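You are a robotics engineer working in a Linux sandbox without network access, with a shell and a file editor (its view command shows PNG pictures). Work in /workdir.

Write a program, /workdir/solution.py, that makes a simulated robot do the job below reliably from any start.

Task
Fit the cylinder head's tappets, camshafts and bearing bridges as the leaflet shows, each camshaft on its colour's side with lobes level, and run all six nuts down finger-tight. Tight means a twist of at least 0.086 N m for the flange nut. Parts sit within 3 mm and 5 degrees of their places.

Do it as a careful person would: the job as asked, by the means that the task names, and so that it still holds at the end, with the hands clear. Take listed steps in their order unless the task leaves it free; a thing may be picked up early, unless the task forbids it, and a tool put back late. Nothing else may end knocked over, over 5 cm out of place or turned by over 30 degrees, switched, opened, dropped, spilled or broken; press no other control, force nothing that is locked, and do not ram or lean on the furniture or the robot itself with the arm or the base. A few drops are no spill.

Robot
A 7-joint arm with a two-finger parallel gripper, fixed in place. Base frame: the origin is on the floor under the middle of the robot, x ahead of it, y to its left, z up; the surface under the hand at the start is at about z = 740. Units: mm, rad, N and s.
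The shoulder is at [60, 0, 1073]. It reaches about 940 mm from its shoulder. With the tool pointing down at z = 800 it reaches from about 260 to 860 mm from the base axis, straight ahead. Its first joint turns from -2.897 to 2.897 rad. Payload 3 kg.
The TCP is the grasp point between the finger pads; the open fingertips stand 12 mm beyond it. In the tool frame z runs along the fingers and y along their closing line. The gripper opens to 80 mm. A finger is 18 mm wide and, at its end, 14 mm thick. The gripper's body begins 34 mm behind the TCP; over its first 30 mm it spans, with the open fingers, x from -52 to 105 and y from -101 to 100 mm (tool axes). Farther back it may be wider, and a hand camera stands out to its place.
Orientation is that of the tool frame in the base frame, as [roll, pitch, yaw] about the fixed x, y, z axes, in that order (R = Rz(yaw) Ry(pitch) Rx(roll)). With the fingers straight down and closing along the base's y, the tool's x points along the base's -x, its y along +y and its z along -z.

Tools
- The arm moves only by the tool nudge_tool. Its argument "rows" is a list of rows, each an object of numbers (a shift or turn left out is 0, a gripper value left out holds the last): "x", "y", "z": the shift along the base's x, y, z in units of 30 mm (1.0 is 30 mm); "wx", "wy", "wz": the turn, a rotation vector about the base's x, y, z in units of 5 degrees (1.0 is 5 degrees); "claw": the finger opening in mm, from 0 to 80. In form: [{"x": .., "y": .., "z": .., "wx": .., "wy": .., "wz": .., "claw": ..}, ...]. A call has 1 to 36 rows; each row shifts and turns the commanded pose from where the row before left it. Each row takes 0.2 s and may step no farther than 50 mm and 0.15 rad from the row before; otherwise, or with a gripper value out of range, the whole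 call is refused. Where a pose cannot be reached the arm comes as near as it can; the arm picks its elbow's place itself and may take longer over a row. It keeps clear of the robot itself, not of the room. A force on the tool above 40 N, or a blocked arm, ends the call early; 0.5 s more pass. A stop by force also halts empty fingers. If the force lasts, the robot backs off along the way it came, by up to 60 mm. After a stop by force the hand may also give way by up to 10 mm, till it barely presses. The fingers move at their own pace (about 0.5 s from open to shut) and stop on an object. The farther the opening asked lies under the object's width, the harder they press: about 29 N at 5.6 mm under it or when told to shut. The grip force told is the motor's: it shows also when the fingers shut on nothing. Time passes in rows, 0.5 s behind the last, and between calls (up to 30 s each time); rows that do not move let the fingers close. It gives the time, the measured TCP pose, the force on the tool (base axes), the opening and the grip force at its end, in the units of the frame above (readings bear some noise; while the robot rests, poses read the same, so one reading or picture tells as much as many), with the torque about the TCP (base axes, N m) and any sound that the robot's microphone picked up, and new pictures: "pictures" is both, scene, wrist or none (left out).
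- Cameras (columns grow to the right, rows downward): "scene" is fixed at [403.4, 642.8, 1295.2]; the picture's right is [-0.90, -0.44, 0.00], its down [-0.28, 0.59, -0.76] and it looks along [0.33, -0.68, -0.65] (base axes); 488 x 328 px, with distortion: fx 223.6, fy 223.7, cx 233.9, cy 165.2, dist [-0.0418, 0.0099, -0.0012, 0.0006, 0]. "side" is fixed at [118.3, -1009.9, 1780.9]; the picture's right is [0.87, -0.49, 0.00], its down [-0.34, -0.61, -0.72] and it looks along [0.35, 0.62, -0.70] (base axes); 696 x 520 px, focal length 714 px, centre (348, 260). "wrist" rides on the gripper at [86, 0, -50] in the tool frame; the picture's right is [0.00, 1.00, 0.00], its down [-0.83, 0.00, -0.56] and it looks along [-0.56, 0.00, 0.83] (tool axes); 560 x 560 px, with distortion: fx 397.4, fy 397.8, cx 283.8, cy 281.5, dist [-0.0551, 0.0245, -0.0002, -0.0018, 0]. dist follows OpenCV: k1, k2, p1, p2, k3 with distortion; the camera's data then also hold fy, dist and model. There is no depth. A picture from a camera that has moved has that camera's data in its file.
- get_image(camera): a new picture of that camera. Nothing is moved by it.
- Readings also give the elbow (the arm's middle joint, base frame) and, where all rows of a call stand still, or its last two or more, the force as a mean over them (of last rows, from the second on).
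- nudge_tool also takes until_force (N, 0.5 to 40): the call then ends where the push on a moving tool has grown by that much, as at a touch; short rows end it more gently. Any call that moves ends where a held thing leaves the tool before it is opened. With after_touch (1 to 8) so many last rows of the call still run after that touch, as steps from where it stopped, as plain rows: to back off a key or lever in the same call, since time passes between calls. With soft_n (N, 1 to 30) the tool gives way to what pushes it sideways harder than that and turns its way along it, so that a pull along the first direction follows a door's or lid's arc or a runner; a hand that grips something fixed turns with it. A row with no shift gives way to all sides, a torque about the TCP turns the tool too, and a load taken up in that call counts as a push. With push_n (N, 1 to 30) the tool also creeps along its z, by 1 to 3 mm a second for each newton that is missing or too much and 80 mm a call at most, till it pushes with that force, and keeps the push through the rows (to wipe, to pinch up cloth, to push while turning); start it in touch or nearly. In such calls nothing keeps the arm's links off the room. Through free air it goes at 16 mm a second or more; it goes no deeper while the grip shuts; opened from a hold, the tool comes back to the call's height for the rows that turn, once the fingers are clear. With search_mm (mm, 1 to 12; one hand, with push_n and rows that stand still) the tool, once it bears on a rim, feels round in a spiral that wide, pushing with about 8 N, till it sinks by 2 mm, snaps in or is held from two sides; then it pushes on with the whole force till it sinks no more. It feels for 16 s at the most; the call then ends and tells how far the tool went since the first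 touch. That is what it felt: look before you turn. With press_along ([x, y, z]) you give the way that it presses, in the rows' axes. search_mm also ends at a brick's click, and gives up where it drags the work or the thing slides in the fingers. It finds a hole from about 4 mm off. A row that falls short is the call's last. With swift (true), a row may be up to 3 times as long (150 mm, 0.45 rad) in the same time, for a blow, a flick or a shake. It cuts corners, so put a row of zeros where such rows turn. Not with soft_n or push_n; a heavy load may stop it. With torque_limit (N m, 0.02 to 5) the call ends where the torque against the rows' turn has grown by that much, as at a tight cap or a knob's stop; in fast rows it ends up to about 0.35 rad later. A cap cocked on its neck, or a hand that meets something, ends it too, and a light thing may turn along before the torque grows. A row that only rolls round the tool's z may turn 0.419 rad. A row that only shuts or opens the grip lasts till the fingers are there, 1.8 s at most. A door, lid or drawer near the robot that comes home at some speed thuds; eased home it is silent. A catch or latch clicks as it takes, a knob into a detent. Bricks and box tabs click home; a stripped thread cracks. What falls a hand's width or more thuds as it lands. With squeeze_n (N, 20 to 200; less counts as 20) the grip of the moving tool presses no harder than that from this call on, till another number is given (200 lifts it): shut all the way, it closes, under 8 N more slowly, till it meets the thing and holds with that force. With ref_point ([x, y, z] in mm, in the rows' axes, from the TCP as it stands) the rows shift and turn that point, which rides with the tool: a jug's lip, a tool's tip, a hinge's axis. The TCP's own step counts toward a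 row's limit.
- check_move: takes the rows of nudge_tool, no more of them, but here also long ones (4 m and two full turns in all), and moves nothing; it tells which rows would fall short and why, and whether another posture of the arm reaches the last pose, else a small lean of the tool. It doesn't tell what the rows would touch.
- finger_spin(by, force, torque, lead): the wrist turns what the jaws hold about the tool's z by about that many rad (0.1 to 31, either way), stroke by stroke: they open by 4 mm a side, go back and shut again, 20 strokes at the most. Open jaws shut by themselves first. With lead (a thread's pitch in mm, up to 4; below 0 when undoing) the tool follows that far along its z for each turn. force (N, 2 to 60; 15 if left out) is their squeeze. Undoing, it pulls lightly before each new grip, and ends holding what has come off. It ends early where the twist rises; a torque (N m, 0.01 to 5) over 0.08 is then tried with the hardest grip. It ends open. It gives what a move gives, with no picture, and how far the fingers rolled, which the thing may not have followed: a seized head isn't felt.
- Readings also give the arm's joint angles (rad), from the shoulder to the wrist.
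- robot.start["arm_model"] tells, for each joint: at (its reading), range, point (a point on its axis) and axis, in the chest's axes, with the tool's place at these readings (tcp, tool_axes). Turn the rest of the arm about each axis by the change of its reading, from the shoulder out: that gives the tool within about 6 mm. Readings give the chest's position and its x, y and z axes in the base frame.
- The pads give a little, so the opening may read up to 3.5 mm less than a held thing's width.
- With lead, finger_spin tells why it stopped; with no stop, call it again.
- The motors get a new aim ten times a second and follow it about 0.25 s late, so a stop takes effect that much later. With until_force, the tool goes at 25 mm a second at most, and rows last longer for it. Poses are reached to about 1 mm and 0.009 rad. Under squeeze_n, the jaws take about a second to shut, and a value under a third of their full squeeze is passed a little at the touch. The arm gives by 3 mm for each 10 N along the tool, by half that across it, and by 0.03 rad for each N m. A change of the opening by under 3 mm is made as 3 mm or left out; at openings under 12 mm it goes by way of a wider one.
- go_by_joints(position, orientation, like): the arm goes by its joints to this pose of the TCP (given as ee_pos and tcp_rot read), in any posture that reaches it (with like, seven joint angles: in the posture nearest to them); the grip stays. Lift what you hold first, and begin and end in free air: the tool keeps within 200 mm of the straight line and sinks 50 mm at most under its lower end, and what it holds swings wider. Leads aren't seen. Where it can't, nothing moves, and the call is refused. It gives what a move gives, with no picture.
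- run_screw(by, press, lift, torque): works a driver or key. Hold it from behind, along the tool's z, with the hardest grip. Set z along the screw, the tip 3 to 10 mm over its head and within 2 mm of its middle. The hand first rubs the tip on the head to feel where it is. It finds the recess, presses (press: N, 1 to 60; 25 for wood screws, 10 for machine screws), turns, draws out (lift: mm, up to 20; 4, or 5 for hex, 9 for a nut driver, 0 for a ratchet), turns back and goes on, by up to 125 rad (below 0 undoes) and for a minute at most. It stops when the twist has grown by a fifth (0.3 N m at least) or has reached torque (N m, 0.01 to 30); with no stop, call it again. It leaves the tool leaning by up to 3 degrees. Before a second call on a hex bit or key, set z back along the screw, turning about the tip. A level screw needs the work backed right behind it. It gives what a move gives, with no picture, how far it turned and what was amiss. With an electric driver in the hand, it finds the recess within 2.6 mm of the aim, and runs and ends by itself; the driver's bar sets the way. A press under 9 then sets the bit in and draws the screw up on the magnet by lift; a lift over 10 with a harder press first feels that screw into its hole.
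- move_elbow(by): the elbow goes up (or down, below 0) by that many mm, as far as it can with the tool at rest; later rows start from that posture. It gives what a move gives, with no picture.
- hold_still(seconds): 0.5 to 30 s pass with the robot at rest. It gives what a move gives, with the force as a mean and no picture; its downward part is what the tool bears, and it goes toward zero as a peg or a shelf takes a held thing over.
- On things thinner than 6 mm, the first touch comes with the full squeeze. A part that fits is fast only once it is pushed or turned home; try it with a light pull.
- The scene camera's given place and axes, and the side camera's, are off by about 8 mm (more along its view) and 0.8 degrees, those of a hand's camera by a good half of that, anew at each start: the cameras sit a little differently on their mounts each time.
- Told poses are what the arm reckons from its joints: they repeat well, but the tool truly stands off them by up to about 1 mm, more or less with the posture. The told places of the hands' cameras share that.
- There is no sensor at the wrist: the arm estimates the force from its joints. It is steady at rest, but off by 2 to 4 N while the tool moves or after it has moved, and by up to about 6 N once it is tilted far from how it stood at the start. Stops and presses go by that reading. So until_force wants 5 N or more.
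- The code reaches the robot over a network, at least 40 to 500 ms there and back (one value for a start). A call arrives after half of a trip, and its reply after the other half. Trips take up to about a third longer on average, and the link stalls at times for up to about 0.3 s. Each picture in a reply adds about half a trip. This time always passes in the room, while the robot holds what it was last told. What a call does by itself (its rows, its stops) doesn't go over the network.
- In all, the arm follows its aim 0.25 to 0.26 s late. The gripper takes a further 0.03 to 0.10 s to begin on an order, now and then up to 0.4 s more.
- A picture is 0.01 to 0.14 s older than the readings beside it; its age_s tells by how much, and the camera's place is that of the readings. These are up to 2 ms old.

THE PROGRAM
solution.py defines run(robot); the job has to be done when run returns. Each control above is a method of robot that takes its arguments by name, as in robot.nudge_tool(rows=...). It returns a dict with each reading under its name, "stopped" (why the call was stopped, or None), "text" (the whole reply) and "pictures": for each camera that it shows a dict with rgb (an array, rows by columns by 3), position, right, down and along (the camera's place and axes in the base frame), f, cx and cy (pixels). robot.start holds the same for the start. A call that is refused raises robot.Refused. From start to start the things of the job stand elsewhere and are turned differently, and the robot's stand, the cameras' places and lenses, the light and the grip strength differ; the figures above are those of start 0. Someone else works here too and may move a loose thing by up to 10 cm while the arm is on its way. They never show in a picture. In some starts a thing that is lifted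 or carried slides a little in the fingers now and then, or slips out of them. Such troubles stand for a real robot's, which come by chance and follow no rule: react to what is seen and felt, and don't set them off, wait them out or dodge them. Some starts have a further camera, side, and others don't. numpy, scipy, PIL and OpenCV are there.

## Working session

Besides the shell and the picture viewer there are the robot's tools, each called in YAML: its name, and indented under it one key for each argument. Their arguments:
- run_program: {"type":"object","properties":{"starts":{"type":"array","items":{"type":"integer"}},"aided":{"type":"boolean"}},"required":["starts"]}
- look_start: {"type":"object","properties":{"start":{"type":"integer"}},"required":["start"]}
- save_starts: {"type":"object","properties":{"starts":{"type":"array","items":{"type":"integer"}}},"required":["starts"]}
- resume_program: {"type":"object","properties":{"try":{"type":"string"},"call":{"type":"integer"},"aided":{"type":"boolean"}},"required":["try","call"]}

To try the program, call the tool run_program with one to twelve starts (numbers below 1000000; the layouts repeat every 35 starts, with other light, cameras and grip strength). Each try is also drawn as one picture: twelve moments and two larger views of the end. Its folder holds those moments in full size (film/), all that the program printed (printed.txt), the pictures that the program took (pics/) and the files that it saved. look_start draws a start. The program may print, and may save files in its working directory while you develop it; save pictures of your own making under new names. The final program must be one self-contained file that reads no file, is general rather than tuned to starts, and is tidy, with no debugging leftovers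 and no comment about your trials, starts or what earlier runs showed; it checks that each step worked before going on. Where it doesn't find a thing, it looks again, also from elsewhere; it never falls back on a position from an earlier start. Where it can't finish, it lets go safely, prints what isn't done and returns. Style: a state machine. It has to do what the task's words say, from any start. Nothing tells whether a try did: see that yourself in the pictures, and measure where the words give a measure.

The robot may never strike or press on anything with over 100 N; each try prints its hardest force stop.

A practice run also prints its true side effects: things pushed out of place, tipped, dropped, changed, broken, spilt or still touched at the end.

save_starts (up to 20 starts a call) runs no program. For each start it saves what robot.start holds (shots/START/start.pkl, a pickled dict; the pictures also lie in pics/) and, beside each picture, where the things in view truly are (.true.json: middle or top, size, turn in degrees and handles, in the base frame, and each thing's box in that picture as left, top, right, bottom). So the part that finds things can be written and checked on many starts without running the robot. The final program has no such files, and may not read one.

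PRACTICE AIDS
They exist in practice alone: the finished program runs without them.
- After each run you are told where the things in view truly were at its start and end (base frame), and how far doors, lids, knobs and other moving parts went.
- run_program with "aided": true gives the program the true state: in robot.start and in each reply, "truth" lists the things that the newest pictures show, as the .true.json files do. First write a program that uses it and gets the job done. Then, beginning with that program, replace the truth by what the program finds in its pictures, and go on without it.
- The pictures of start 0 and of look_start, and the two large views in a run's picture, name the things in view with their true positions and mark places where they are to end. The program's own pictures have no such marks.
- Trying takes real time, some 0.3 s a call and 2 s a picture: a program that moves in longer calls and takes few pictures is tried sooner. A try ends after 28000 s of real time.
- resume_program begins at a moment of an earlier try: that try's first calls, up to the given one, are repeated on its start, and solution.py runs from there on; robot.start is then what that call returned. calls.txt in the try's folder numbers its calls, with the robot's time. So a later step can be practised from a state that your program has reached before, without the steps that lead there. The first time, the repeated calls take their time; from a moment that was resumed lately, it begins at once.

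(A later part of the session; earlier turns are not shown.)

```bash
cd /workdir; ls; ls src dev; wc -l src/*.py; cat src/a_geometry.py src/b_shapes.py
```

```text
all.txt
dev
pics
runs
shots
solution.py
src
start0
dev:
base0.py
collect.py
core.py
fithead.py
fitnut.py
fitparts.py
handview.py
heads0.pkl
lay.pkl
log67.pkl
mont.py
ortho.py
par13.pkl
t_cal.py
t_det.py
t_det2.py
t_head.py
t_lay.py
t_leaf.py
t_lens.py
t_plan.py
t_z.py
tri.py
vis0.py

src:
a_geometry.py
b_shapes.py
c_vision.py
d_arm.py
e_kinds.py
f_bench.py
  146 src/a_geometry.py
  113 src/b_shapes.py
  267 src/c_vision.py
  202 src/d_arm.py
  109 src/e_kinds.py
  163 src/f_bench.py
 1000 total
"""Fits a cylinder head's tappets, camshafts, bearing bridges and nuts.

Units are mm, rad, N and s. Poses are 4 x 4 matrices. In the head's frame x runs along the
camshafts away from the sprockets, y towards the inlet side and z up from the deck.
"""
from dataclasses import dataclass, field
from functools import cache

import cv2
import numpy as np
from numpy.linalg import inv, norm
from scipy import ndimage, signal
from scipy.spatial import ConvexHull
from scipy.spatial.transform import Rotation

X, Y, Z = np.eye(3)
DEG = np.pi / 180
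TABLE = 740.0
DECK = TABLE + 100


# ---------------------------------------------------------------- geometry

def unit(v):
    return v / (norm(v, axis=-1, keepdims=True) + 1e-12)


def wrap(angle, period=2 * np.pi):
    return (angle + period / 2) % period - period / 2


def heading(v):
    return np.arctan2(v[1], v[0])


def shift(x=0.0, y=0.0, z=0.0):
    pose = np.eye(4)
    pose[:3, 3] = x, y, z
    return pose


def turn(vector, about=(0, 0, 0)):
    """The rotation by a rotation vector about a point."""
    pose = np.eye(4)
    pose[:3, :3] = Rotation.from_rotvec(vector).as_matrix()
    pose[:3, 3] = about - pose[:3, :3] @ about
    return pose


def turn_of(pose):
    return Rotation.from_matrix(pose[:3, :3]).as_rotvec()


def at(pose):
    return pose[:3, 3]


def carried(pose, points):
    return np.asarray(points, float) @ pose[:3, :3].T + at(pose)


def frame(position, x_axis, y_axis, z_axis):
    axes = Rotation.from_matrix(np.array([x_axis, y_axis, z_axis], float).T)
    return shift(*position) @ turn(axes.as_rotvec())


def flat(x, y, z, yaw):
    return shift(x, y, z) @ turn(yaw * Z)


def ring(radius, x=0.0, y=0.0, corners=48):
    angles = np.arange(corners) * 2 * np.pi / corners
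    return np.c_[x + radius * np.cos(angles), y + radius * np.sin(angles)]


def oblong(x0, x1, y0, y1):
    return np.array([[x0, y0], [x1, y0], [x1, y1], [x0, y1]], float)


def hull(*outlines):
    points = np.concatenate(outlines)
    return points[ConvexHull(points).vertices]


def lifted(outline, z):
    return np.c_[outline, np.full(len(outline), float(z))]


def trace(corners, pitch, closed=True):
    """Points with their tangents along a polyline, as an array of n x 2 x 3."""
    corners = np.r_[corners, corners[:1]] if closed else np.asarray(corners)
    sides = np.diff(corners, axis=0)
    ends = np.cumsum(norm(sides, axis=1))
    count = max(2, int(ends[-1] / pitch))
    runs = (np.arange(count) + 0.5) * ends[-1] / count
    side = np.searchsorted(ends, runs)
    tangents = unit(sides[side])
    return np.stack([corners[side + 1] - tangents * (ends[side] - runs)[:, None], tangents], 1)


def traced_in(pose, curve):
    return np.stack([carried(pose, curve[:, 0]), curve[:, 1] @ pose[:3, :3].T], 1)


class Prism:
    """A convex outline (anticlockwise) drawn out from z0 to z1 of its own frame."""

    def __init__(self, outline, z0, z1, pose=np.eye(4)):
        self.outline, self.z0, self.z1, self.pose = outline, z0, z1, pose
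        self.corners = carried(pose, np.r_[lifted(outline, z0), lifted(outline, z1)])
        self.inverse = inv(pose)
        self.faces = self.outward(outline)
        coarse = outline[::1 + len(outline) // 25]
        sides = self.outward(coarse)
        self.normals = np.r_[lifted(sides, 0), [Z, -Z]]
        self.offsets = np.r_[(sides * coarse).sum(1), z1, -z0]

    @staticmethod
    def outward(outline):
        sides = np.roll(outline, -1, 0) - outline
        return unit(np.c_[sides[:, 1], -sides[:, 0]])

    def rim(self, z, pitch):
        return traced_in(self.pose, trace(lifted(self.outline, z), pitch))

    def flanks(self, eye, pitch):
        """The lines along the prism that bound it as seen from the eye."""
        facing = (self.faces * (carried(self.inverse, eye)[:2] - self.outline)).sum(1) > 0
        lines = [trace([[*corner, self.z0 + 0.7], [*corner, self.z1 - 0.7]], pitch, False)
                 for corner in self.outline[facing != np.roll(facing, 1)]]
        return [traced_in(self.pose, line) for line in lines]

    def hides(self, points, eye, grown=-0.2):
        points, eye = carried(self.inverse, points), carried(self.inverse, eye)
        room = self.offsets + grown - points @ self.normals.T
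        rate = (eye - points) @ self.normals.T
        rate[np.abs(rate) < 1e-9] = 1e-9
        enters = np.where(rate < 0, room / rate, 0).max(1)
        leaves = np.where(rate > 0, room / rate, 1).min(1)
        return leaves > np.maximum(enters, 0)


def block(x0, x1, y0, y1, z0, z1):
    return Prism(oblong(x0, x1, y0, y1), z0, z1)


# ---------------------------------------------------------------- the things' shapes

class Shape:
    """A thing's solids, the edges that show on it and spots of known tint, in its own frame."""

    def __init__(self, name, solids, curves, rounds=(), spots=None, pitch=2.0):
        self.name, self.solids, self.rounds, self.pitch = name, solids, rounds, pitch
        self.curves = np.concatenate(curves)
        self.spots = spots or {}
        self.corners = np.concatenate([solid.corners for solid in solids])
        self.radius = norm(self.corners, axis=1).max()

    def hides(self, points, eye, grown=-0.2):
        return np.any([solid.hides(points, eye, grown) for solid in self.solids], 0)

    def edges(self, eye):
        flanks = [line for solid in self.rounds for line in solid.flanks(eye, self.pitch)]
        edges = np.concatenate([self.curves] + flanks)
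        return edges[~self.hides(edges[:, 0], eye)]


def circle(radius, z, pitch, x=0.0, y=0.0):
    return trace(lifted(ring(radius, x, y), z), pitch)


def dots(radius, z, x=0.0, y=0.0):
    return lifted(ring(radius, x, y, 10), z)


WALLS = (-100, 0, 100)
WALL_TOP = 24
BORES = (-69, -31, 31, 69)
SIDES = {'blue': 40, 'red': -40}
STUDS = (-69, 69)
STUD_TOP = 55.5
BUCKET = {'blue': 16.0, 'red': 14.0}
ALONG_X = frame((0, 0, 0), Y, Z, X)


def head_shape():
    studs = [Prism(ring(3.95, x, y), WALL_TOP, STUD_TOP) for x in WALLS for y in STUDS]
    walls = [block(x - 9, x + 9, y0, y1, 0, WALL_TOP)
             for x in WALLS for y0, y1 in ((-81, -51), (-29, 29), (51, 81))]
    saddles = [block(x - 9, x + 9, -51, 51, 0, 13) for x in WALLS]
    body = [block(-109, 109, -85, 85, -100, -1.2), block(109, 135, -14, 14, -70, -35),
            block(-100, 100, -95, 95, -80, -25), block(-112, 112, -116, 116, -100, -88)]
    curves = [wall.rim(WALL_TOP, 7) for wall in walls]
    curves += [circle(11.2, 0, 4, x) for x in (-50, 50)]
    spots = {'dark': []}
    for colour, y in SIDES.items():
        curves += [circle(BUCKET[colour] + 0.5, -1.1, 4, x, y) for x in BORES]
        spots['dark'] += [dots(8, 0, x, y) for x in BORES]
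        label = np.sign(y) * 73.45
        curves += [trace(lifted(oblong(x - 34, x + 34, label - 7.5, label + 7.5), 0.3), 6) for x in (-50, 50)]
        spots[colour] = [np.array([[x, label + dy, 0] for x in (-78, -72, -28, -22, 22, 28, 72, 78)
                                   for dy in (-4, 4)])]
    return Shape('head', studs + walls + saddles + body, curves, studs, spots, 4)


def tappet_shape(colour):
    radius = BUCKET[colour]
    body = Prism(ring(radius), -13, 13)
    curves = [circle(6, 13.3, 1.5), circle(radius - 2.7, 13.3, 1.8), circle(radius, -2, 3), circle(radius, 1.6, 3)]
    spots = {colour: [dots(3.5, 13.3)], 'grey': [dots(radius - 4.8, 13.3)]}
    return Shape(colour + ' tappet', [body], curves, [body], spots, 3)


def camshaft_shape(colour):
    def length(outline, x0, x1):
        return Prism(outline, x0, x1, ALONG_X)

    shaft = length(ring(11), -111.3, 112.5)
    collar, hub = length(ring(16), -88.6, -85), length(ring(16), -128, -111.3)
    sprocket = length(ring(28.5), -132, -127)
    lobes = [length(hull(ring(15), ring(6, np.sign(x) * 17, 0, 24)), x - 6, x + 6) for x in BORES]
    curves = [solid.rim(end, 4) for solid in lobes + [collar] for end in (solid.z0, solid.z1)]
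    curves += [hub.rim(hub.z1, 4), shaft.rim(shaft.z1, 4)]
    curves += [traced_in(ALONG_X, circle(11.1, x, 4)) for x in (-58, -42, 42, 58)]
    spots = {colour: [carried(ALONG_X, dots(11.2, x)) for x in (-54, -50, -46, 46, 50, 54)]}
    return Shape(colour + ' camshaft', [shaft, collar, hub, sprocket] + lobes, curves,
                 [shaft, hub] + lobes, spots, 3.5)


def bridge_shape():
    body = Prism(hull(ring(9, 0, -71, 32), ring(9, 0, 71, 32)), -11, 11)
    curves = [body.rim(11, 3)] + [circle(4.6, 11, 1.2, 0, y) for y in STUDS]
    spots = {'grey': [np.array([[x, y, 11] for x in (-5, 5) for y in range(-60, 61, 10)])]}
    return Shape('bridge', [body], curves, (), spots)


def nut_shape():
    hexagon, flange = Prism(ring(7.55, corners=6), -4.5, 6), Prism(ring(8.45), -6, -4.5)
    curves = [hexagon.rim(6, 1.2), circle(4.25, 6, 1.5), flange.rim(-6, 1.5)]
    spots = {'dark': [dots(5.5, 6), dots(2, 6)], 'wood': [dots(15, -6)]}
    return Shape('nut', [hexagon, flange], curves, [hexagon], spots, 1.5)


def hand_shape(opening):
    half = opening / 2
    fingers = [Prism(hull(oblong(s * half, s * (half + 14), -9, 12), oblong(s * (half + 8), s * (half + 27), -40, -34)),
                     -10, 10, ALONG_X) for s in (-1, 1)]
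    body = [block(-32, 32, -102, 102, -105, -34), block(-45, 45, -115, 102, -260, -100),
            block(32, 105, -22, 22, -95, -34), block(-52, -32, -25, 25, -64, -34)]
    return fingers, body


HEAD, BRIDGE, NUT = head_shape(), bridge_shape(), nut_shape()
TAPPETS = {colour: tappet_shape(colour) for colour in SIDES}
CAMSHAFTS = {colour: camshaft_shape(colour) for colour in SIDES}
HEAD_BULK = block(-110, 110, -88, 88, -100, WALL_TOP + 2).corners
RACK = [block(-114, 112, -26, 26, -42, -30)] + [block(x - 8, x + 8, -26, 26, -42, -1) for x in (-101, 100)]
```

```bash
cd /workdir; cat src/c_vision.py
```

```text
# ---------------------------------------------------------------- vision

MOUNT = frame((86.3, 0, -50.8), Y, (-0.827, 0, -0.5622), (-0.5622, 0, 0.827))


class View:
    """One picture with its camera; for the hand's camera also the tool's pose and the fingers."""

    def __init__(self, picture, opening=None, correction=np.eye(4)):
        self.rgb = picture['rgb']
        self.tones = cv2.GaussianBlur(np.sqrt(self.rgb.astype(np.float32) + 8) * 16, (0, 0), 0.6)
        self.focal = np.array([picture['f'], picture.get('fy', picture['f'])])
        self.centre = np.array([picture['cx'], picture['cy']])
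        self.lens = np.array(picture.get('dist', [0] * 5), float)
        self.told = frame(picture['position'], picture['right'], picture['down'], picture['along'])
        self.camera = self.told @ correction
        self.tool = self.told @ inv(MOUNT)
        self.fingers = hand_shape(opening)[0] if opening is not None else []

    def project(self, points):
        """Pixels of points, and whether they lie in the picture."""
        local = (points - at(self.camera)) @ self.camera[:3, :3]
        x, y = (np.clip(local[..., i] / np.maximum(local[..., 2], 1), -1.5, 1.5) for i in (0, 1))
        k1, k2, p1, p2, k3 = self.lens
        r = x * x + y * y
        gain = 1 + r * (k1 + r * (k2 + r * k3))
        pixels = np.stack([x * gain + 2 * p1 * x * y + p2 * (r + 2 * x * x),
                           y * gain + 2 * p2 * x * y + p1 * (r + 2 * y * y)], -1) * self.focal + self.centre
        size = np.array(self.rgb.shape[1::-1])
        return pixels, (local[..., 2] > 10) & np.all((pixels > 3) & (pixels < size - 4), -1)

    def behind_fingers(self, pixels, blinds=()):
        """Which pixels show the fingers, or the convex bodies whose corners are given as blinds."""
        mask = np.zeros(self.rgb.shape[:2], np.uint8)
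        for corners in [carried(self.tool, finger.corners) for finger in self.fingers] + list(blinds):
            outline = cv2.convexHull(self.project(corners)[0].astype(np.int32))
            cv2.fillConvexPoly(mask, outline, 1)
            cv2.polylines(mask, [outline], True, 1, 7)
        return self.sample(mask, pixels) > 0

    def shows(self, points, covers=()):
        """Which points are in the picture, and hidden neither by the fingers nor by (shape, pose) covers."""
        pixels, shown = self.project(points)
        shown &= ~self.behind_fingers(pixels)
        for shape, pose in covers:
            if shown.any():
                back = inv(pose)
                shown[shown] = ~shape.hides(carried(back, points[shown]), carried(back, at(self.camera)), 0.3)
        return shown

    @staticmethod
    def sample(image, pixels):
        where = [pixels[..., 1], pixels[..., 0]]
        if image.ndim == 2:
            return ndimage.map_coordinates(image, where, order=0, mode='nearest')
        return np.stack([ndimage.map_coordinates(image[..., i], where, order=1, mode='nearest') for i in range(3)], -1)

    def edge_offsets(self, pixels, normals, reach):
        """Along each normal, the offset in pixels of the likeliest edge within reach, and its contrast."""
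        steps = np.arange(-reach - 1, reach + 1.01, 0.5)
        profile = self.sample(self.tones, pixels[:, None] + steps[None, :, None] * normals[:, None])
        slope = norm(profile[:, 2:] - profile[:, :-2], axis=2) / np.sqrt(3)
        peak = (slope[:, 1:-1] >= slope[:, :-2]) & (slope[:, 1:-1] > slope[:, 2:])
        merit = peak * slope[:, 1:-1] * np.exp(-(steps[2:-2] / reach) ** 2)
        best, rows = merit.argmax(1) + 1, np.arange(len(pixels))
        before, top, after = (slope[rows, best + i] for i in (-1, 0, 1))
        offsets = steps[best + 1] + 0.25 * (before - after) / np.minimum(before - 2 * top + after, -1e-6)
        return offsets, np.where(merit.max(1) > 0, top, 0)


def measure_edges(shape, pose, view, reach, covers):
    """Compares a shape's edges with a picture: points, pixels per mm across them, offsets and contrasts."""
    edges = traced_in(pose, shape.edges(carried(inv(pose), at(view.camera))))
    edges = edges[view.shows(edges[:, 0], covers)]
    points = edges[:, 0]
    pixels = view.project(points)[0]
    jacobian = np.stack([view.project(points + 0.05 * axis)[0] - pixels for axis in (X, Y, Z)], -1) / 0.05
    tangents = unit(np.einsum('nij,nj->ni', jacobian, edges[:, 1]))
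    normals = np.c_[-tangents[:, 1], tangents[:, 0]]
    offsets, contrasts = view.edge_offsets(pixels, normals, reach)
    return points, np.einsum('ni,nij->nj', normals, jacobian), offsets, contrasts


def weights_of(offsets, contrasts, reach):
    return (contrasts > 4) * np.minimum(contrasts / 16, 1) / (1 + (offsets / max(0.4, reach / 4)) ** 2)


def twist_rows(points, gradients, pose):
    """How the edge offsets change with a shift and a turn in the axes of a pose."""
    moments = np.cross(points - at(pose), gradients)
    return np.c_[gradients @ pose[:3, :3], moments @ pose[:3, :3]]


def twisted(twist):
    return shift(*twist[:3]) @ turn(twist[3:])


def fit(shape, pose, views, freedom, reaches, covers=(), axes=None):
    """Moves a shape onto its edges in the pictures.

    `freedom` gives how far each of the three shifts and three turns may be expected to go (0 holds it), in `axes`
    (the base's by default). Returns the pose and the share of its edges that are found.
    """
    freedom, gone = np.asarray(freedom, float), np.zeros(6)
    found = np.zeros(0)
    for reach in reaches:
        pivot = shift(*at(pose))
        if axes is not None:
            pivot[:3, :3] = axes[:3, :3]
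        points, gradients, offsets, contrasts = (np.concatenate(column) for column in zip(
            *(measure_edges(shape, pose, view, reach, covers) for view in views)))
        rows = twist_rows(points, gradients, pivot) * freedom
        weighted = rows.T * weights_of(offsets, contrasts, reach)
        step = np.linalg.solve(weighted @ rows + 2 * np.eye(6), weighted @ offsets - 2 * gone)
        gone += step
        pose = pivot @ twisted(step * freedom) @ inv(pivot) @ pose
        slack = 0.5 + 0.15 * norm(gradients, axis=1)
        found = (np.abs(offsets - rows @ step) < slack) * np.clip(contrasts / 4 - 0.7, 0, 1)
    return pose, found.sum() / max(len(found), 0.25 * len(shape.curves))


def calibrate(head, marks, views, reaches):
    """Finds the head's pose and the way that the hand camera truly sits on its mount.

    `marks` are (shape, pose) of round things on the bench that serve as further landmarks.
    """
    correction = inv(views[0].told) @ views[0].camera
    poses = [head] + [pose for _, pose in marks]
    freedom = np.r_[5, 5, 5, 0.01, 0.01, 0.01, 5, 5, 2, 0, 0, 0.05, np.tile([3, 3, 0.3, 0, 0, 0], len(marks))]
    for reach in reaches:
        matrix, vector = np.eye(len(freedom)), np.zeros(len(freedom))
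        vector[:6] = -np.r_[at(correction), turn_of(correction)] / freedom[:6]
        for view in views:
            for i, shape in enumerate([HEAD] + [shape for shape, _ in marks]):
                covers = [(HEAD, poses[0])] if i else []
                points, gradients, offsets, contrasts = measure_edges(shape, poses[i], view, reach, covers)
                rows = np.zeros((len(points), len(freedom)))
                rows[:, :6] = -twist_rows(points, gradients, view.camera)
                rows[:, 6 * i + 6:6 * i + 12] = twist_rows(points, gradients, poses[i])
                rows *= freedom
                weighted = rows.T * weights_of(offsets, contrasts, reach)
                matrix += weighted @ rows
                vector += weighted @ offsets
        steps = (np.linalg.solve(matrix, vector) * freedom).reshape(-1, 6)
        correction = correction @ twisted(steps[0])
        poses = [pose @ twisted(step) for pose, step in zip(poses, steps[1:])]
        for view in views:
            view.camera = view.told @ correction
    return poses[0], correction


def tints(rgb, ground):
    """How far colours are blue, red, grey, wooden and dark against the ground's brightness, from 0 to 1."""
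    r, g, b = np.moveaxis(rgb.astype(np.float32) + 6, -1, 0)
    return {'blue': np.clip(((b - r) / (b + r) - 0.08) / 0.15, 0, 1),
            'red': np.clip(((r - g) / (r + g) - 0.7 * np.abs(g - b) / (g + b) - 0.08) / 0.15, 0, 1),
            'grey': np.clip((0.28 - (r - b) / (r + b)) / 0.12, 0, 1),
            'wood': np.clip(((r - b) / (r + b) - 0.12) / 0.1, 0, 1),
            'dark': np.clip((0.75 - g / (ground + 6)) / 0.3, 0, 1)}


class Plan:
    """The pictures laid onto a level plane: a grid of edge directions and tints in which shapes are sought."""

    def __init__(self, views, centre, half, step, blinds=()):
        self.step, self.z = step, centre[2]
        self.origin = np.array(centre[:2]) - half
        self.eye = np.mean([at(view.camera) for view in views], 0)
        run = np.arange(0, 2 * half, step)
        self.points = np.stack(np.broadcast_arrays(
            self.origin[0] + run[:, None], self.origin[1] + run[None, :], self.z), -1)
        self.seen, self.layers = np.zeros(self.points.shape[:2]), {}
        for view in views:
            self.add(view, blinds)
        self.layers = {name: layer / np.maximum(self.seen, 1) for name, layer in self.layers.items()}

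    def add(self, view, blinds):
        pixels, shown = view.project(self.points)
        shown &= ~view.behind_fingers(pixels, blinds)
        if shown.sum() < 50:
            return
        pixels = pixels.astype(np.float32)
        spread = np.median(norm(np.diff(pixels, axis=0), axis=-1)[shown[1:]])
        rgb, tones = (cv2.remap(cv2.GaussianBlur(image, (0, 0), 0.3 + 0.35 * spread), pixels, None, cv2.INTER_LINEAR)
                      for image in (view.rgb, view.tones))
        slope = np.gradient(tones, axis=0) + 1j * np.gradient(tones, axis=1)
        energy = ndimage.gaussian_filter((np.abs(slope) ** 2).mean(-1), 0.7)
        floor = 6 + 4 * np.median(energy[shown])
        ground = ndimage.grey_closing(ndimage.uniform_filter(rgb[..., 1].astype(np.float32), 3), int(36 / self.step))
        layers = tints(rgb, ground)
        layers['edge'] = ndimage.gaussian_filter((slope ** 2).mean(-1), 0.7) / (energy + floor)
        for name, layer in layers.items():
            self.layers[name] = self.layers.get(name, 0) + layer * shown
        self.seen += shown

    def covers(self, point, radius):
        """Whether the pictures show all the plane round a point."""
        cells = np.rint((point[:2] + ring(radius, corners=8) - self.origin) / self.step).astype(int)
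        return bool(np.all((cells >= 0) & (cells < len(self.seen))) and self.seen[tuple(cells.T)].all())

    def match(self, shape, pose, sight):
        """How well a shape, posed relative to the plane and seen along `sight`, matches at each cell."""
        size = int((shape.radius + 12) * 1.5 / self.step)

        def stamp(points, values):
            cells = np.rint((points - points[:, 2:] * sight / sight[2])[:, :2] / self.step).astype(int)
            kernel = np.zeros((2 * size + 1,) * 2, type(values.flat[0]))
            np.add.at(kernel, tuple(np.clip(size - cells, 0, 2 * size).T), values / len(values))
            return kernel

        eye = carried(inv(pose), 1e4 * sight)
        edges = traced_in(pose, shape.edges(eye))
        tangents = edges[:, 1] - edges[:, 1, 2:] * sight / sight[2]
        kernel = stamp(edges[:, 0], -np.exp(-2j * heading(tangents.T)))
        score = signal.fftconvolve(self.layers['edge'], kernel, 'same').real
        for tint, spots in shape.spots.items():
            spots = np.concatenate(spots)
            spots = carried(pose, spots[~shape.hides(spots, eye)])
            if len(spots):
                kernel = stamp(spots, np.full(len(spots), 0.7 / len(shape.spots)))
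                score = score + signal.fftconvolve(self.layers[tint], kernel, 'same')
        return score

    def seek(self, shape, rest, yaws, count, sight=Z):
        """The best matching poses of a shape with their scores. `rest` is its pose over the origin."""
        if not self.layers:
            return []
        scores = np.array([self.match(shape, flat(0, 0, -self.z, yaw) @ rest, sight).astype(np.float32) for yaw in yaws])
        best = scores.max(0)
        peaks = np.argwhere(best == ndimage.maximum_filter(best, int(14 / self.step)))
        peaks = peaks[np.argsort(-best[tuple(peaks.T)])[:count]]
        return [(best[i, j], flat(*self.points[i, j, :2], 0, yaws[scores[:, i, j].argmax()]) @ rest) for i, j in peaks]


def other_things(views, head):
    """The leaflet and whatever else stands behind the head, as solids in the head's frame: where no wood shows."""
    grid = np.moveaxis(np.mgrid[-750:750:6, 120:520:6], 0, -1).astype(float)
    points = carried(head, np.concatenate([grid, np.full_like(grid[..., :1], -98)], -1))
    warmths = []
    for view in views:
        r, g, b = np.moveaxis(cv2.GaussianBlur(view.rgb, (0, 0), 1.5).astype(np.float32) + 3, -1, 0)
        warmths.append((r - b) / (r + b) * (r < 1.7 * g))
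    wood = np.percentile(warmths, 70)
    seen, bare = np.zeros((2,) + grid.shape[:2], bool)
    for view, warmth in zip(views, warmths):
        pixels, shown = view.project(points)
        shown &= ~view.behind_fingers(pixels, [carried(head, HEAD_BULK)])
        wooden = cv2.morphologyEx((warmth > 0.75 * wood).astype(np.uint8), cv2.MORPH_OPEN, np.ones((13, 13)))
        bare |= shown & (view.sample(wooden, pixels) > 0)
        seen |= shown
    labels, count = ndimage.label(ndimage.binary_opening(seen & ~bare, np.ones((9, 9))))
    solids = []
    for mask in (labels == label for label in range(1, count + 1)):
        front = np.array([grid[i, mask[i].argmax()] for i in np.flatnonzero(mask.any(1))])
        if np.ptp(front[:, 0]) < 250 or np.median(front[:, 1]) > 380:
            solids.append(Prism(hull(grid[mask]), -100, 40))
            continue
        gap = len(front) // 3
        slope = np.median((front[gap:, 1] - front[:-gap, 1]) / (front[gap:, 0] - front[:-gap, 0]))
        foot = flat(0, np.median(front[:, 1] - slope * front[:, 0]) - 9, -100, np.arctan(slope))
        along = carried(inv(foot), lifted(front, -100))
        along = along[np.abs(along[:, 1]) < 30, 0]
        solids += [Prism(oblong(along.min() - 8, along.max() + 8, height * np.tan(30 * DEG), 260), 0, height + 18, foot)
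                   for height in range(0, 270, 18)]
    return solids
```

```bash
cd /workdir; cat src/d_arm.py src/e_kinds.py
```

```text
# ---------------------------------------------------------------- the arm and the room round it

DOWN = turn(np.pi * Y)


def hand(yaw, pitch=0.0, roll=0.0):
    """The tool pointing down with its camera looking towards yaw. A positive pitch lifts the camera's side."""
    return turn(yaw * Z) @ turn(np.array([roll, pitch, 0])) @ DOWN


def attitude(pose):
    """Yaw, pitch and roll of a tool pose, as `hand` takes them."""
    upright = pose @ DOWN
    quaternion = Rotation.from_matrix(upright[:3, :3]).as_quat()
    yaw = 2 * np.arctan2(quaternion[2], quaternion[3])
    roll, pitch, _ = turn_of(turn(-yaw * Z) @ upright)
    return wrap(yaw), pitch, roll


def skin(solids, pitch):
    """Points all over the surfaces of solids."""
    points = []
    for solid in solids:
        rim = np.r_[trace(lifted(solid.outline, 0), pitch)[:, 0, :2], solid.outline[::1 + len(solid.outline) // 9]]
        layers = [lifted(rim, z) for z in np.linspace(solid.z0, solid.z1, 2 + int((solid.z1 - solid.z0) / pitch))]
        grid = np.mgrid[tuple(slice(low, high, pitch) for low, high in zip(rim.min(0), rim.max(0)))].reshape(2, -1).T
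        inside = grid[np.all(grid @ solid.normals[:-2, :2].T < solid.offsets[:-2], 1)]
        points.append(carried(solid.pose, np.concatenate(layers + [lifted(inside, solid.z0), lifted(inside, solid.z1)])))
    return np.concatenate(points)


HAND_BODY = np.r_[skin(hand_shape(0)[1][:1] + hand_shape(0)[1][2:], 7), skin(hand_shape(0)[1][1:2], 16)]


@cache
def hand_points(opening):
    return np.r_[skin(hand_shape(opening)[0], 4), HAND_BODY]


def corners_of(solids, pose):
    return [carried(pose, solid.corners) for solid in solids]


class Terrain:
    """How high things stand at each place on the bench."""

    CELL, CELLS = 2.0, 1200

    def __init__(self, bodies):
        """`bodies` are the corners of convex bodies."""
        self.heights = np.full((self.CELLS,) * 2, TABLE, np.float32)
        self.grown = {0: self.heights}
        layers = []
        for corners in bodies:
            levels = np.linspace(corners[:, 2].mean(), corners[:, 2].max(), 6)
            layers += [(top, corners[corners[:, 2] >= bottom]) for bottom, top in zip([0, *levels[1:-1]], levels[1:])]
        for top, corners in sorted(layers, key=lambda layer: layer[0]):
            outline = cv2.convexHull(np.ascontiguousarray(self.cells(corners)[:, ::-1]))
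            cv2.fillConvexPoly(self.heights, outline, float(top))

    def cells(self, points):
        return np.clip(np.rint(points[..., :2] / self.CELL).astype(np.int32) + self.CELLS // 2, 0, self.CELLS - 1)

    def height(self, points, berth=0):
        if berth not in self.grown:
            disc = cv2.getStructuringElement(cv2.MORPH_ELLIPSE, (2 * int(berth / self.CELL) + 1,) * 2)
            self.grown[berth] = cv2.dilate(self.heights, disc)
        cells = self.cells(points)
        return self.grown[berth][cells[..., 0], cells[..., 1]]

    def headroom(self, points, berth):
        """How far points could sink before they come onto something that is within `berth` sideways."""
        return (points[:, 2] - self.height(points, berth)).min()

    def in_sight(self, point, eye):
        line = point + np.linspace(0, 1, 150)[1:, None] * (eye - point)
        return self.headroom(line[norm(line - point, axis=1) > 22], 2) > 0


class Arm:
    """Moves the tool between poses and keeps the pose last asked for."""

    LONGEST, SHORTEST = 714, 222

    def __init__(self, robot):
        self.robot, self.reply = robot, robot.start
        self.shoulder = (np.array(robot.start['chest position'])
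                         + np.array(robot.start['arm_model']['point'][0]) @ np.array(robot.start['chest axes']))
        self.aim = self.measured()

    def measured(self):
        rotation = Rotation.from_euler('xyz', self.reply['tcp_rot'])
        return shift(*self.reply['ee_pos']) @ turn(rotation.as_rotvec())

    @property
    def opening(self):
        return self.reply['gripper_width']

    def twist(self, pose):
        """How far the last joint is from the middle of its range at a pose."""
        return wrap(attitude(pose)[0] - heading(at(pose) - self.shoulder) - 45 * DEG)

    def stretch(self, pose):
        """The distance from the shoulder to the wrist at a pose."""
        flange = at(pose) - 207 * pose[:3, 2] - self.shoulder
        along = flange @ pose[:3, 2]
        return np.hypot(along, norm(flange - along * pose[:3, 2]) - 88)

    def strain(self, pose):
        """0 at an easy pose, growing towards the arm's limits, and infinite beyond them."""
        stretch, twist = self.stretch(pose), abs(self.twist(pose))
        if not self.SHORTEST < stretch < self.LONGEST or twist > 148 * DEG:
            return np.inf
        return (max(0, stretch - self.LONGEST + 25) / 25 + max(0, self.SHORTEST + 60 - stretch) / 60
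                + max(0, twist / DEG - 120) / 28)

    @staticmethod
    def rows(start, poses, stride, swing):
        rows = []
        for pose in poses:
            way, rotation = at(pose) - at(start), turn_of(pose @ inv(start))
            count = int(max(norm(way) / stride, norm(rotation) / swing)) + 1
            steps = np.r_[way / 30, rotation / (5 * DEG)] / count
            rows += [dict(zip(('x', 'y', 'z', 'wx', 'wy', 'wz'), map(float, steps))) for _ in range(count)]
            start = pose
        return rows

    def reaches(self, poses):
        """Asks the robot whether it can go through these poses."""
        poses = poses[::-(1 + len(poses) // 30)][::-1]
        return not self.robot.check_move(rows=self.rows(self.aim, poses, 4000, 1.5)).get('would fall short')

    def follow(self, poses, stride=45, claw=None, **options):
        """Goes through poses by rows of at most `stride`. Returns whether it came to the last one."""
        rows = self.rows(self.aim, poses, stride, 0.145)
        if claw is not None:
            rows[0]['claw'] = float(claw)
        self.aim = poses[-1]
        for first in range(0, len(rows), 36):
            self.reply = self.robot.nudge_tool(rows=rows[first:first + 36], **options)
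            if self.reply['stopped']:
                break
        there = self.measured()
        if self.reply['stopped'] or norm(at(there) - at(self.aim)) > 4 or norm(turn_of(there @ inv(self.aim))) > 0.03:
            self.aim = there
            return False
        return True

    def rise(self, height, stride=30, **options):
        return self.follow([shift(z=height) @ self.aim], stride, **options)

    def grip(self, opening):
        self.reply = self.robot.nudge_tool(rows=[{'claw': float(opening)}])
        return self.opening

    def spin(self, **options):
        self.reply = self.robot.finger_spin(**options)
        self.aim = self.measured()

    def route(self, goal, terrain, points):
        """A way to a goal on which `points` (in the tool's frame) keep clear of the terrain, or None."""
        def spread(pose):
            out = at(pose) - self.shoulder
            return np.array([norm(out[:2]), heading(out), at(pose)[2], self.twist(pose), *attitude(pose)[1:]])

        def gathered(radius, bearing, z, twist, pitch, roll):
            position = self.shoulder + radius * np.array([np.cos(bearing), np.sin(bearing), 0])
            return shift(*position[:2], z) @ hand(twist + bearing + 45 * DEG, pitch, roll)

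        first, last = spread(self.aim), spread(goal)
        change = np.abs(last - first)
        length = norm(at(goal) - at(self.aim)) + 120 * (change[1] + change[3:].sum())
        shares = np.linspace(0, 1, 3 + int(length / 10))[:, None]
        ways = []
        for inward in (0, 70, 150):
            way = first + shares * (last - first)
            way[:, 0] -= inward * np.sin(np.pi * shares[:, 0])
            berths = np.where(np.minimum(shares, 1 - shares)[:, 0] * length < 15, 4, 14)
            way[:, 2] += [max(0, 12 - terrain.headroom(carried(gathered(*stop), points), berth))
                          for stop, berth in zip(way, berths)]
            slopes = 1.2 * length * np.abs(shares - shares.T)
            way[:, 2] = (ndimage.maximum_filter1d(way[:, 2], 3) - slopes).max(1)
            poses = [gathered(*stop) for stop in way]
            if all(self.SHORTEST - 15 < self.stretch(pose) < self.LONGEST + 4 for pose in poses):
                ways.append((way[:, 2].max() + inward, inward, poses))
                if way[:, 2].max() < max(first[2], last[2]) + 60:
                    break
        return self.thinned(min(ways)[2] + [goal]) if ways else None

    def thinned(self, poses):
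        """Leaves out the poses that lie on the straight way between their neighbours."""
        track = np.array([np.r_[at(pose), 100 * pose[:3, 0], 100 * pose[:3, 2]] for pose in [self.aim] + poses])
        kept, start = [], 0
        for end in range(2, len(track)):
            chord, between = track[end] - track[start], track[start + 1:end] - track[start]
            aside = between - np.clip(between @ chord / (chord @ chord + 1e-9), 0, 1)[:, None] * chord
            if norm(aside, axis=1).max() > 3:
                start = end - 1
                kept.append(poses[start - 1])
        return kept + poses[-1:]


# ---------------------------------------------------------------- how each kind of part is handled

@dataclass(eq=False)
class Grasp:
    """The tool's pose in a part's frame. Some grasps only do to set the part aside, or only to drag it."""
    tool: np.ndarray
    cost: float
    use: str = 'fit'


@dataclass(eq=False)
class Kind:
    shape: Shape
    rest: float          # height of its origin over the bench as it is laid out
    face: float          # height over its origin of the plane in which it is sought
    width: float         # between the fingers
    play: float          # how much wider the fingers open to take it
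    turns: np.ndarray    # yaws that map it onto itself
    yaws: np.ndarray     # yaws at which it is sought
    step: float          # cell size at which it is sought
    score: float         # the least match that counts
    peek: float          # height over the grasp from which it is measured
    entry: float         # height over its seat at which it begins to engage
    drop: float          # height over its seat from which it may be let go
    grasps: list

    @property
    def name(self):
        return self.shape.name


def lean_cost(degrees):
    return abs(degrees) / 12 + (degrees / 25) ** 2


def tappet_kind(colour):
    grasps = [Grasp(shift(z=13) @ hand(0, pitch * DEG), lean_cost(pitch)) for pitch in (0, 10, -10, 19, -19, 27, -27, 35, 45)]
    return Kind(TAPPETS[colour], rest=13, face=13, width=2 * BUCKET[colour], play=12, turns=np.arange(0, 360, 15) * DEG,
                yaws=np.zeros(1), step=1.5, score=1.05, peek=45, entry=18, drop=9, grasps=grasps)


def camshaft_kind(colour):
    grasps = [Grasp(shift(x=-47.3) @ hand(np.pi, 0, roll * DEG), lean_cost(roll)) for roll in (0, 6, -6, 12, -12, 18, -18)]
    return Kind(CAMSHAFTS[colour], rest=41.7, face=2, width=22, play=16, turns=np.zeros(1),
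                yaws=np.arange(0, 360, 4) * DEG, step=2, score=0.55, peek=75, entry=16, drop=0, grasps=grasps)


def bridge_kind():
    grasps = [Grasp(shift(0, y, 7) @ hand(np.pi / 2, pitch * DEG), lean_cost(pitch) + abs(y) / 15,
                    'fit' if abs(y) < 35 else 'drag')
              for y in (0, -15, 15, -30, -50, -62, -72) for pitch in (0, 12, -12, -22, 24, 36, 44)]
    return Kind(BRIDGE, rest=11, face=11, width=18, play=14, turns=np.array([0, np.pi]),
                yaws=np.arange(0, 180, 3) * DEG, step=2, score=1.1, peek=50, entry=31.5, drop=0, grasps=grasps)


def nut_kind():
    grasps = [Grasp(shift(z=8.5) @ hand(0, pitch * DEG) @ shift(z=-0.06 * abs(pitch)), lean_cost(pitch),
                    'aside' if pitch else 'fit') for pitch in (0, 12, -12, 24, -22, 35, 44)]
    return Kind(NUT, rest=6, face=4, width=13, play=12, turns=np.arange(0, 360, 60) * DEG,
                yaws=np.arange(0, 60, 12) * DEG, step=1.2, score=1.0, peek=40, entry=9.5, drop=7, grasps=grasps)


TAPPET_KINDS = {colour: tappet_kind(colour) for colour in SIDES}
CAMSHAFT_KINDS = {colour: camshaft_kind(colour) for colour in SIDES}
BRIDGE_KIND, NUT_KIND = bridge_kind(), nut_kind()
KINDS = [*CAMSHAFT_KINDS.values(), BRIDGE_KIND, *TAPPET_KINDS.values(), NUT_KIND]


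@dataclass(eq=False)
class Part:
    """A loose part where it was last seen."""
    kind: Kind
    pose: np.ndarray
    score: float = 0.0
    misses: int = 0


@dataclass(eq=False)
class Seat:
    """Where a part belongs, in the head's frame, and in which step of the leaflet."""
    step: int
    kind: Kind
    pose: np.ndarray
    filled: bool = False


def leaflet_seats():
    seats = [Seat(step, TAPPET_KINDS[colour], shift(x, SIDES[colour], -5))
             for step, colour in ((2, 'blue'), (3, 'red')) for x in BORES]
    seats += [Seat(4, CAMSHAFT_KINDS[colour], shift(0, y, WALL_TOP)) for colour, y in SIDES.items()]
    seats += [Seat(5, BRIDGE_KIND, shift(x, 0, WALL_TOP + 11)) for x in WALLS]
    return seats + [Seat(6, NUT_KIND, shift(x, y, WALL_TOP + 28)) for x in (0, -100, 100) for y in STUDS]


@dataclass(eq=False)
class Move:
    """A part's way from where it lies to its seat, or to a better place on the bench if there is no seat."""
    cost: float
    part: Part
    grasp: Grasp
    pick: np.ndarray     # the tool's pose at the grasp
    goal: np.ndarray     # the part's pose at the end
    seat: Seat = None
    held: np.ndarray = field(init=False)    # the part's pose in the tool's frame

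    def __post_init__(self):
        self.held = inv(self.grasp.tool)
```

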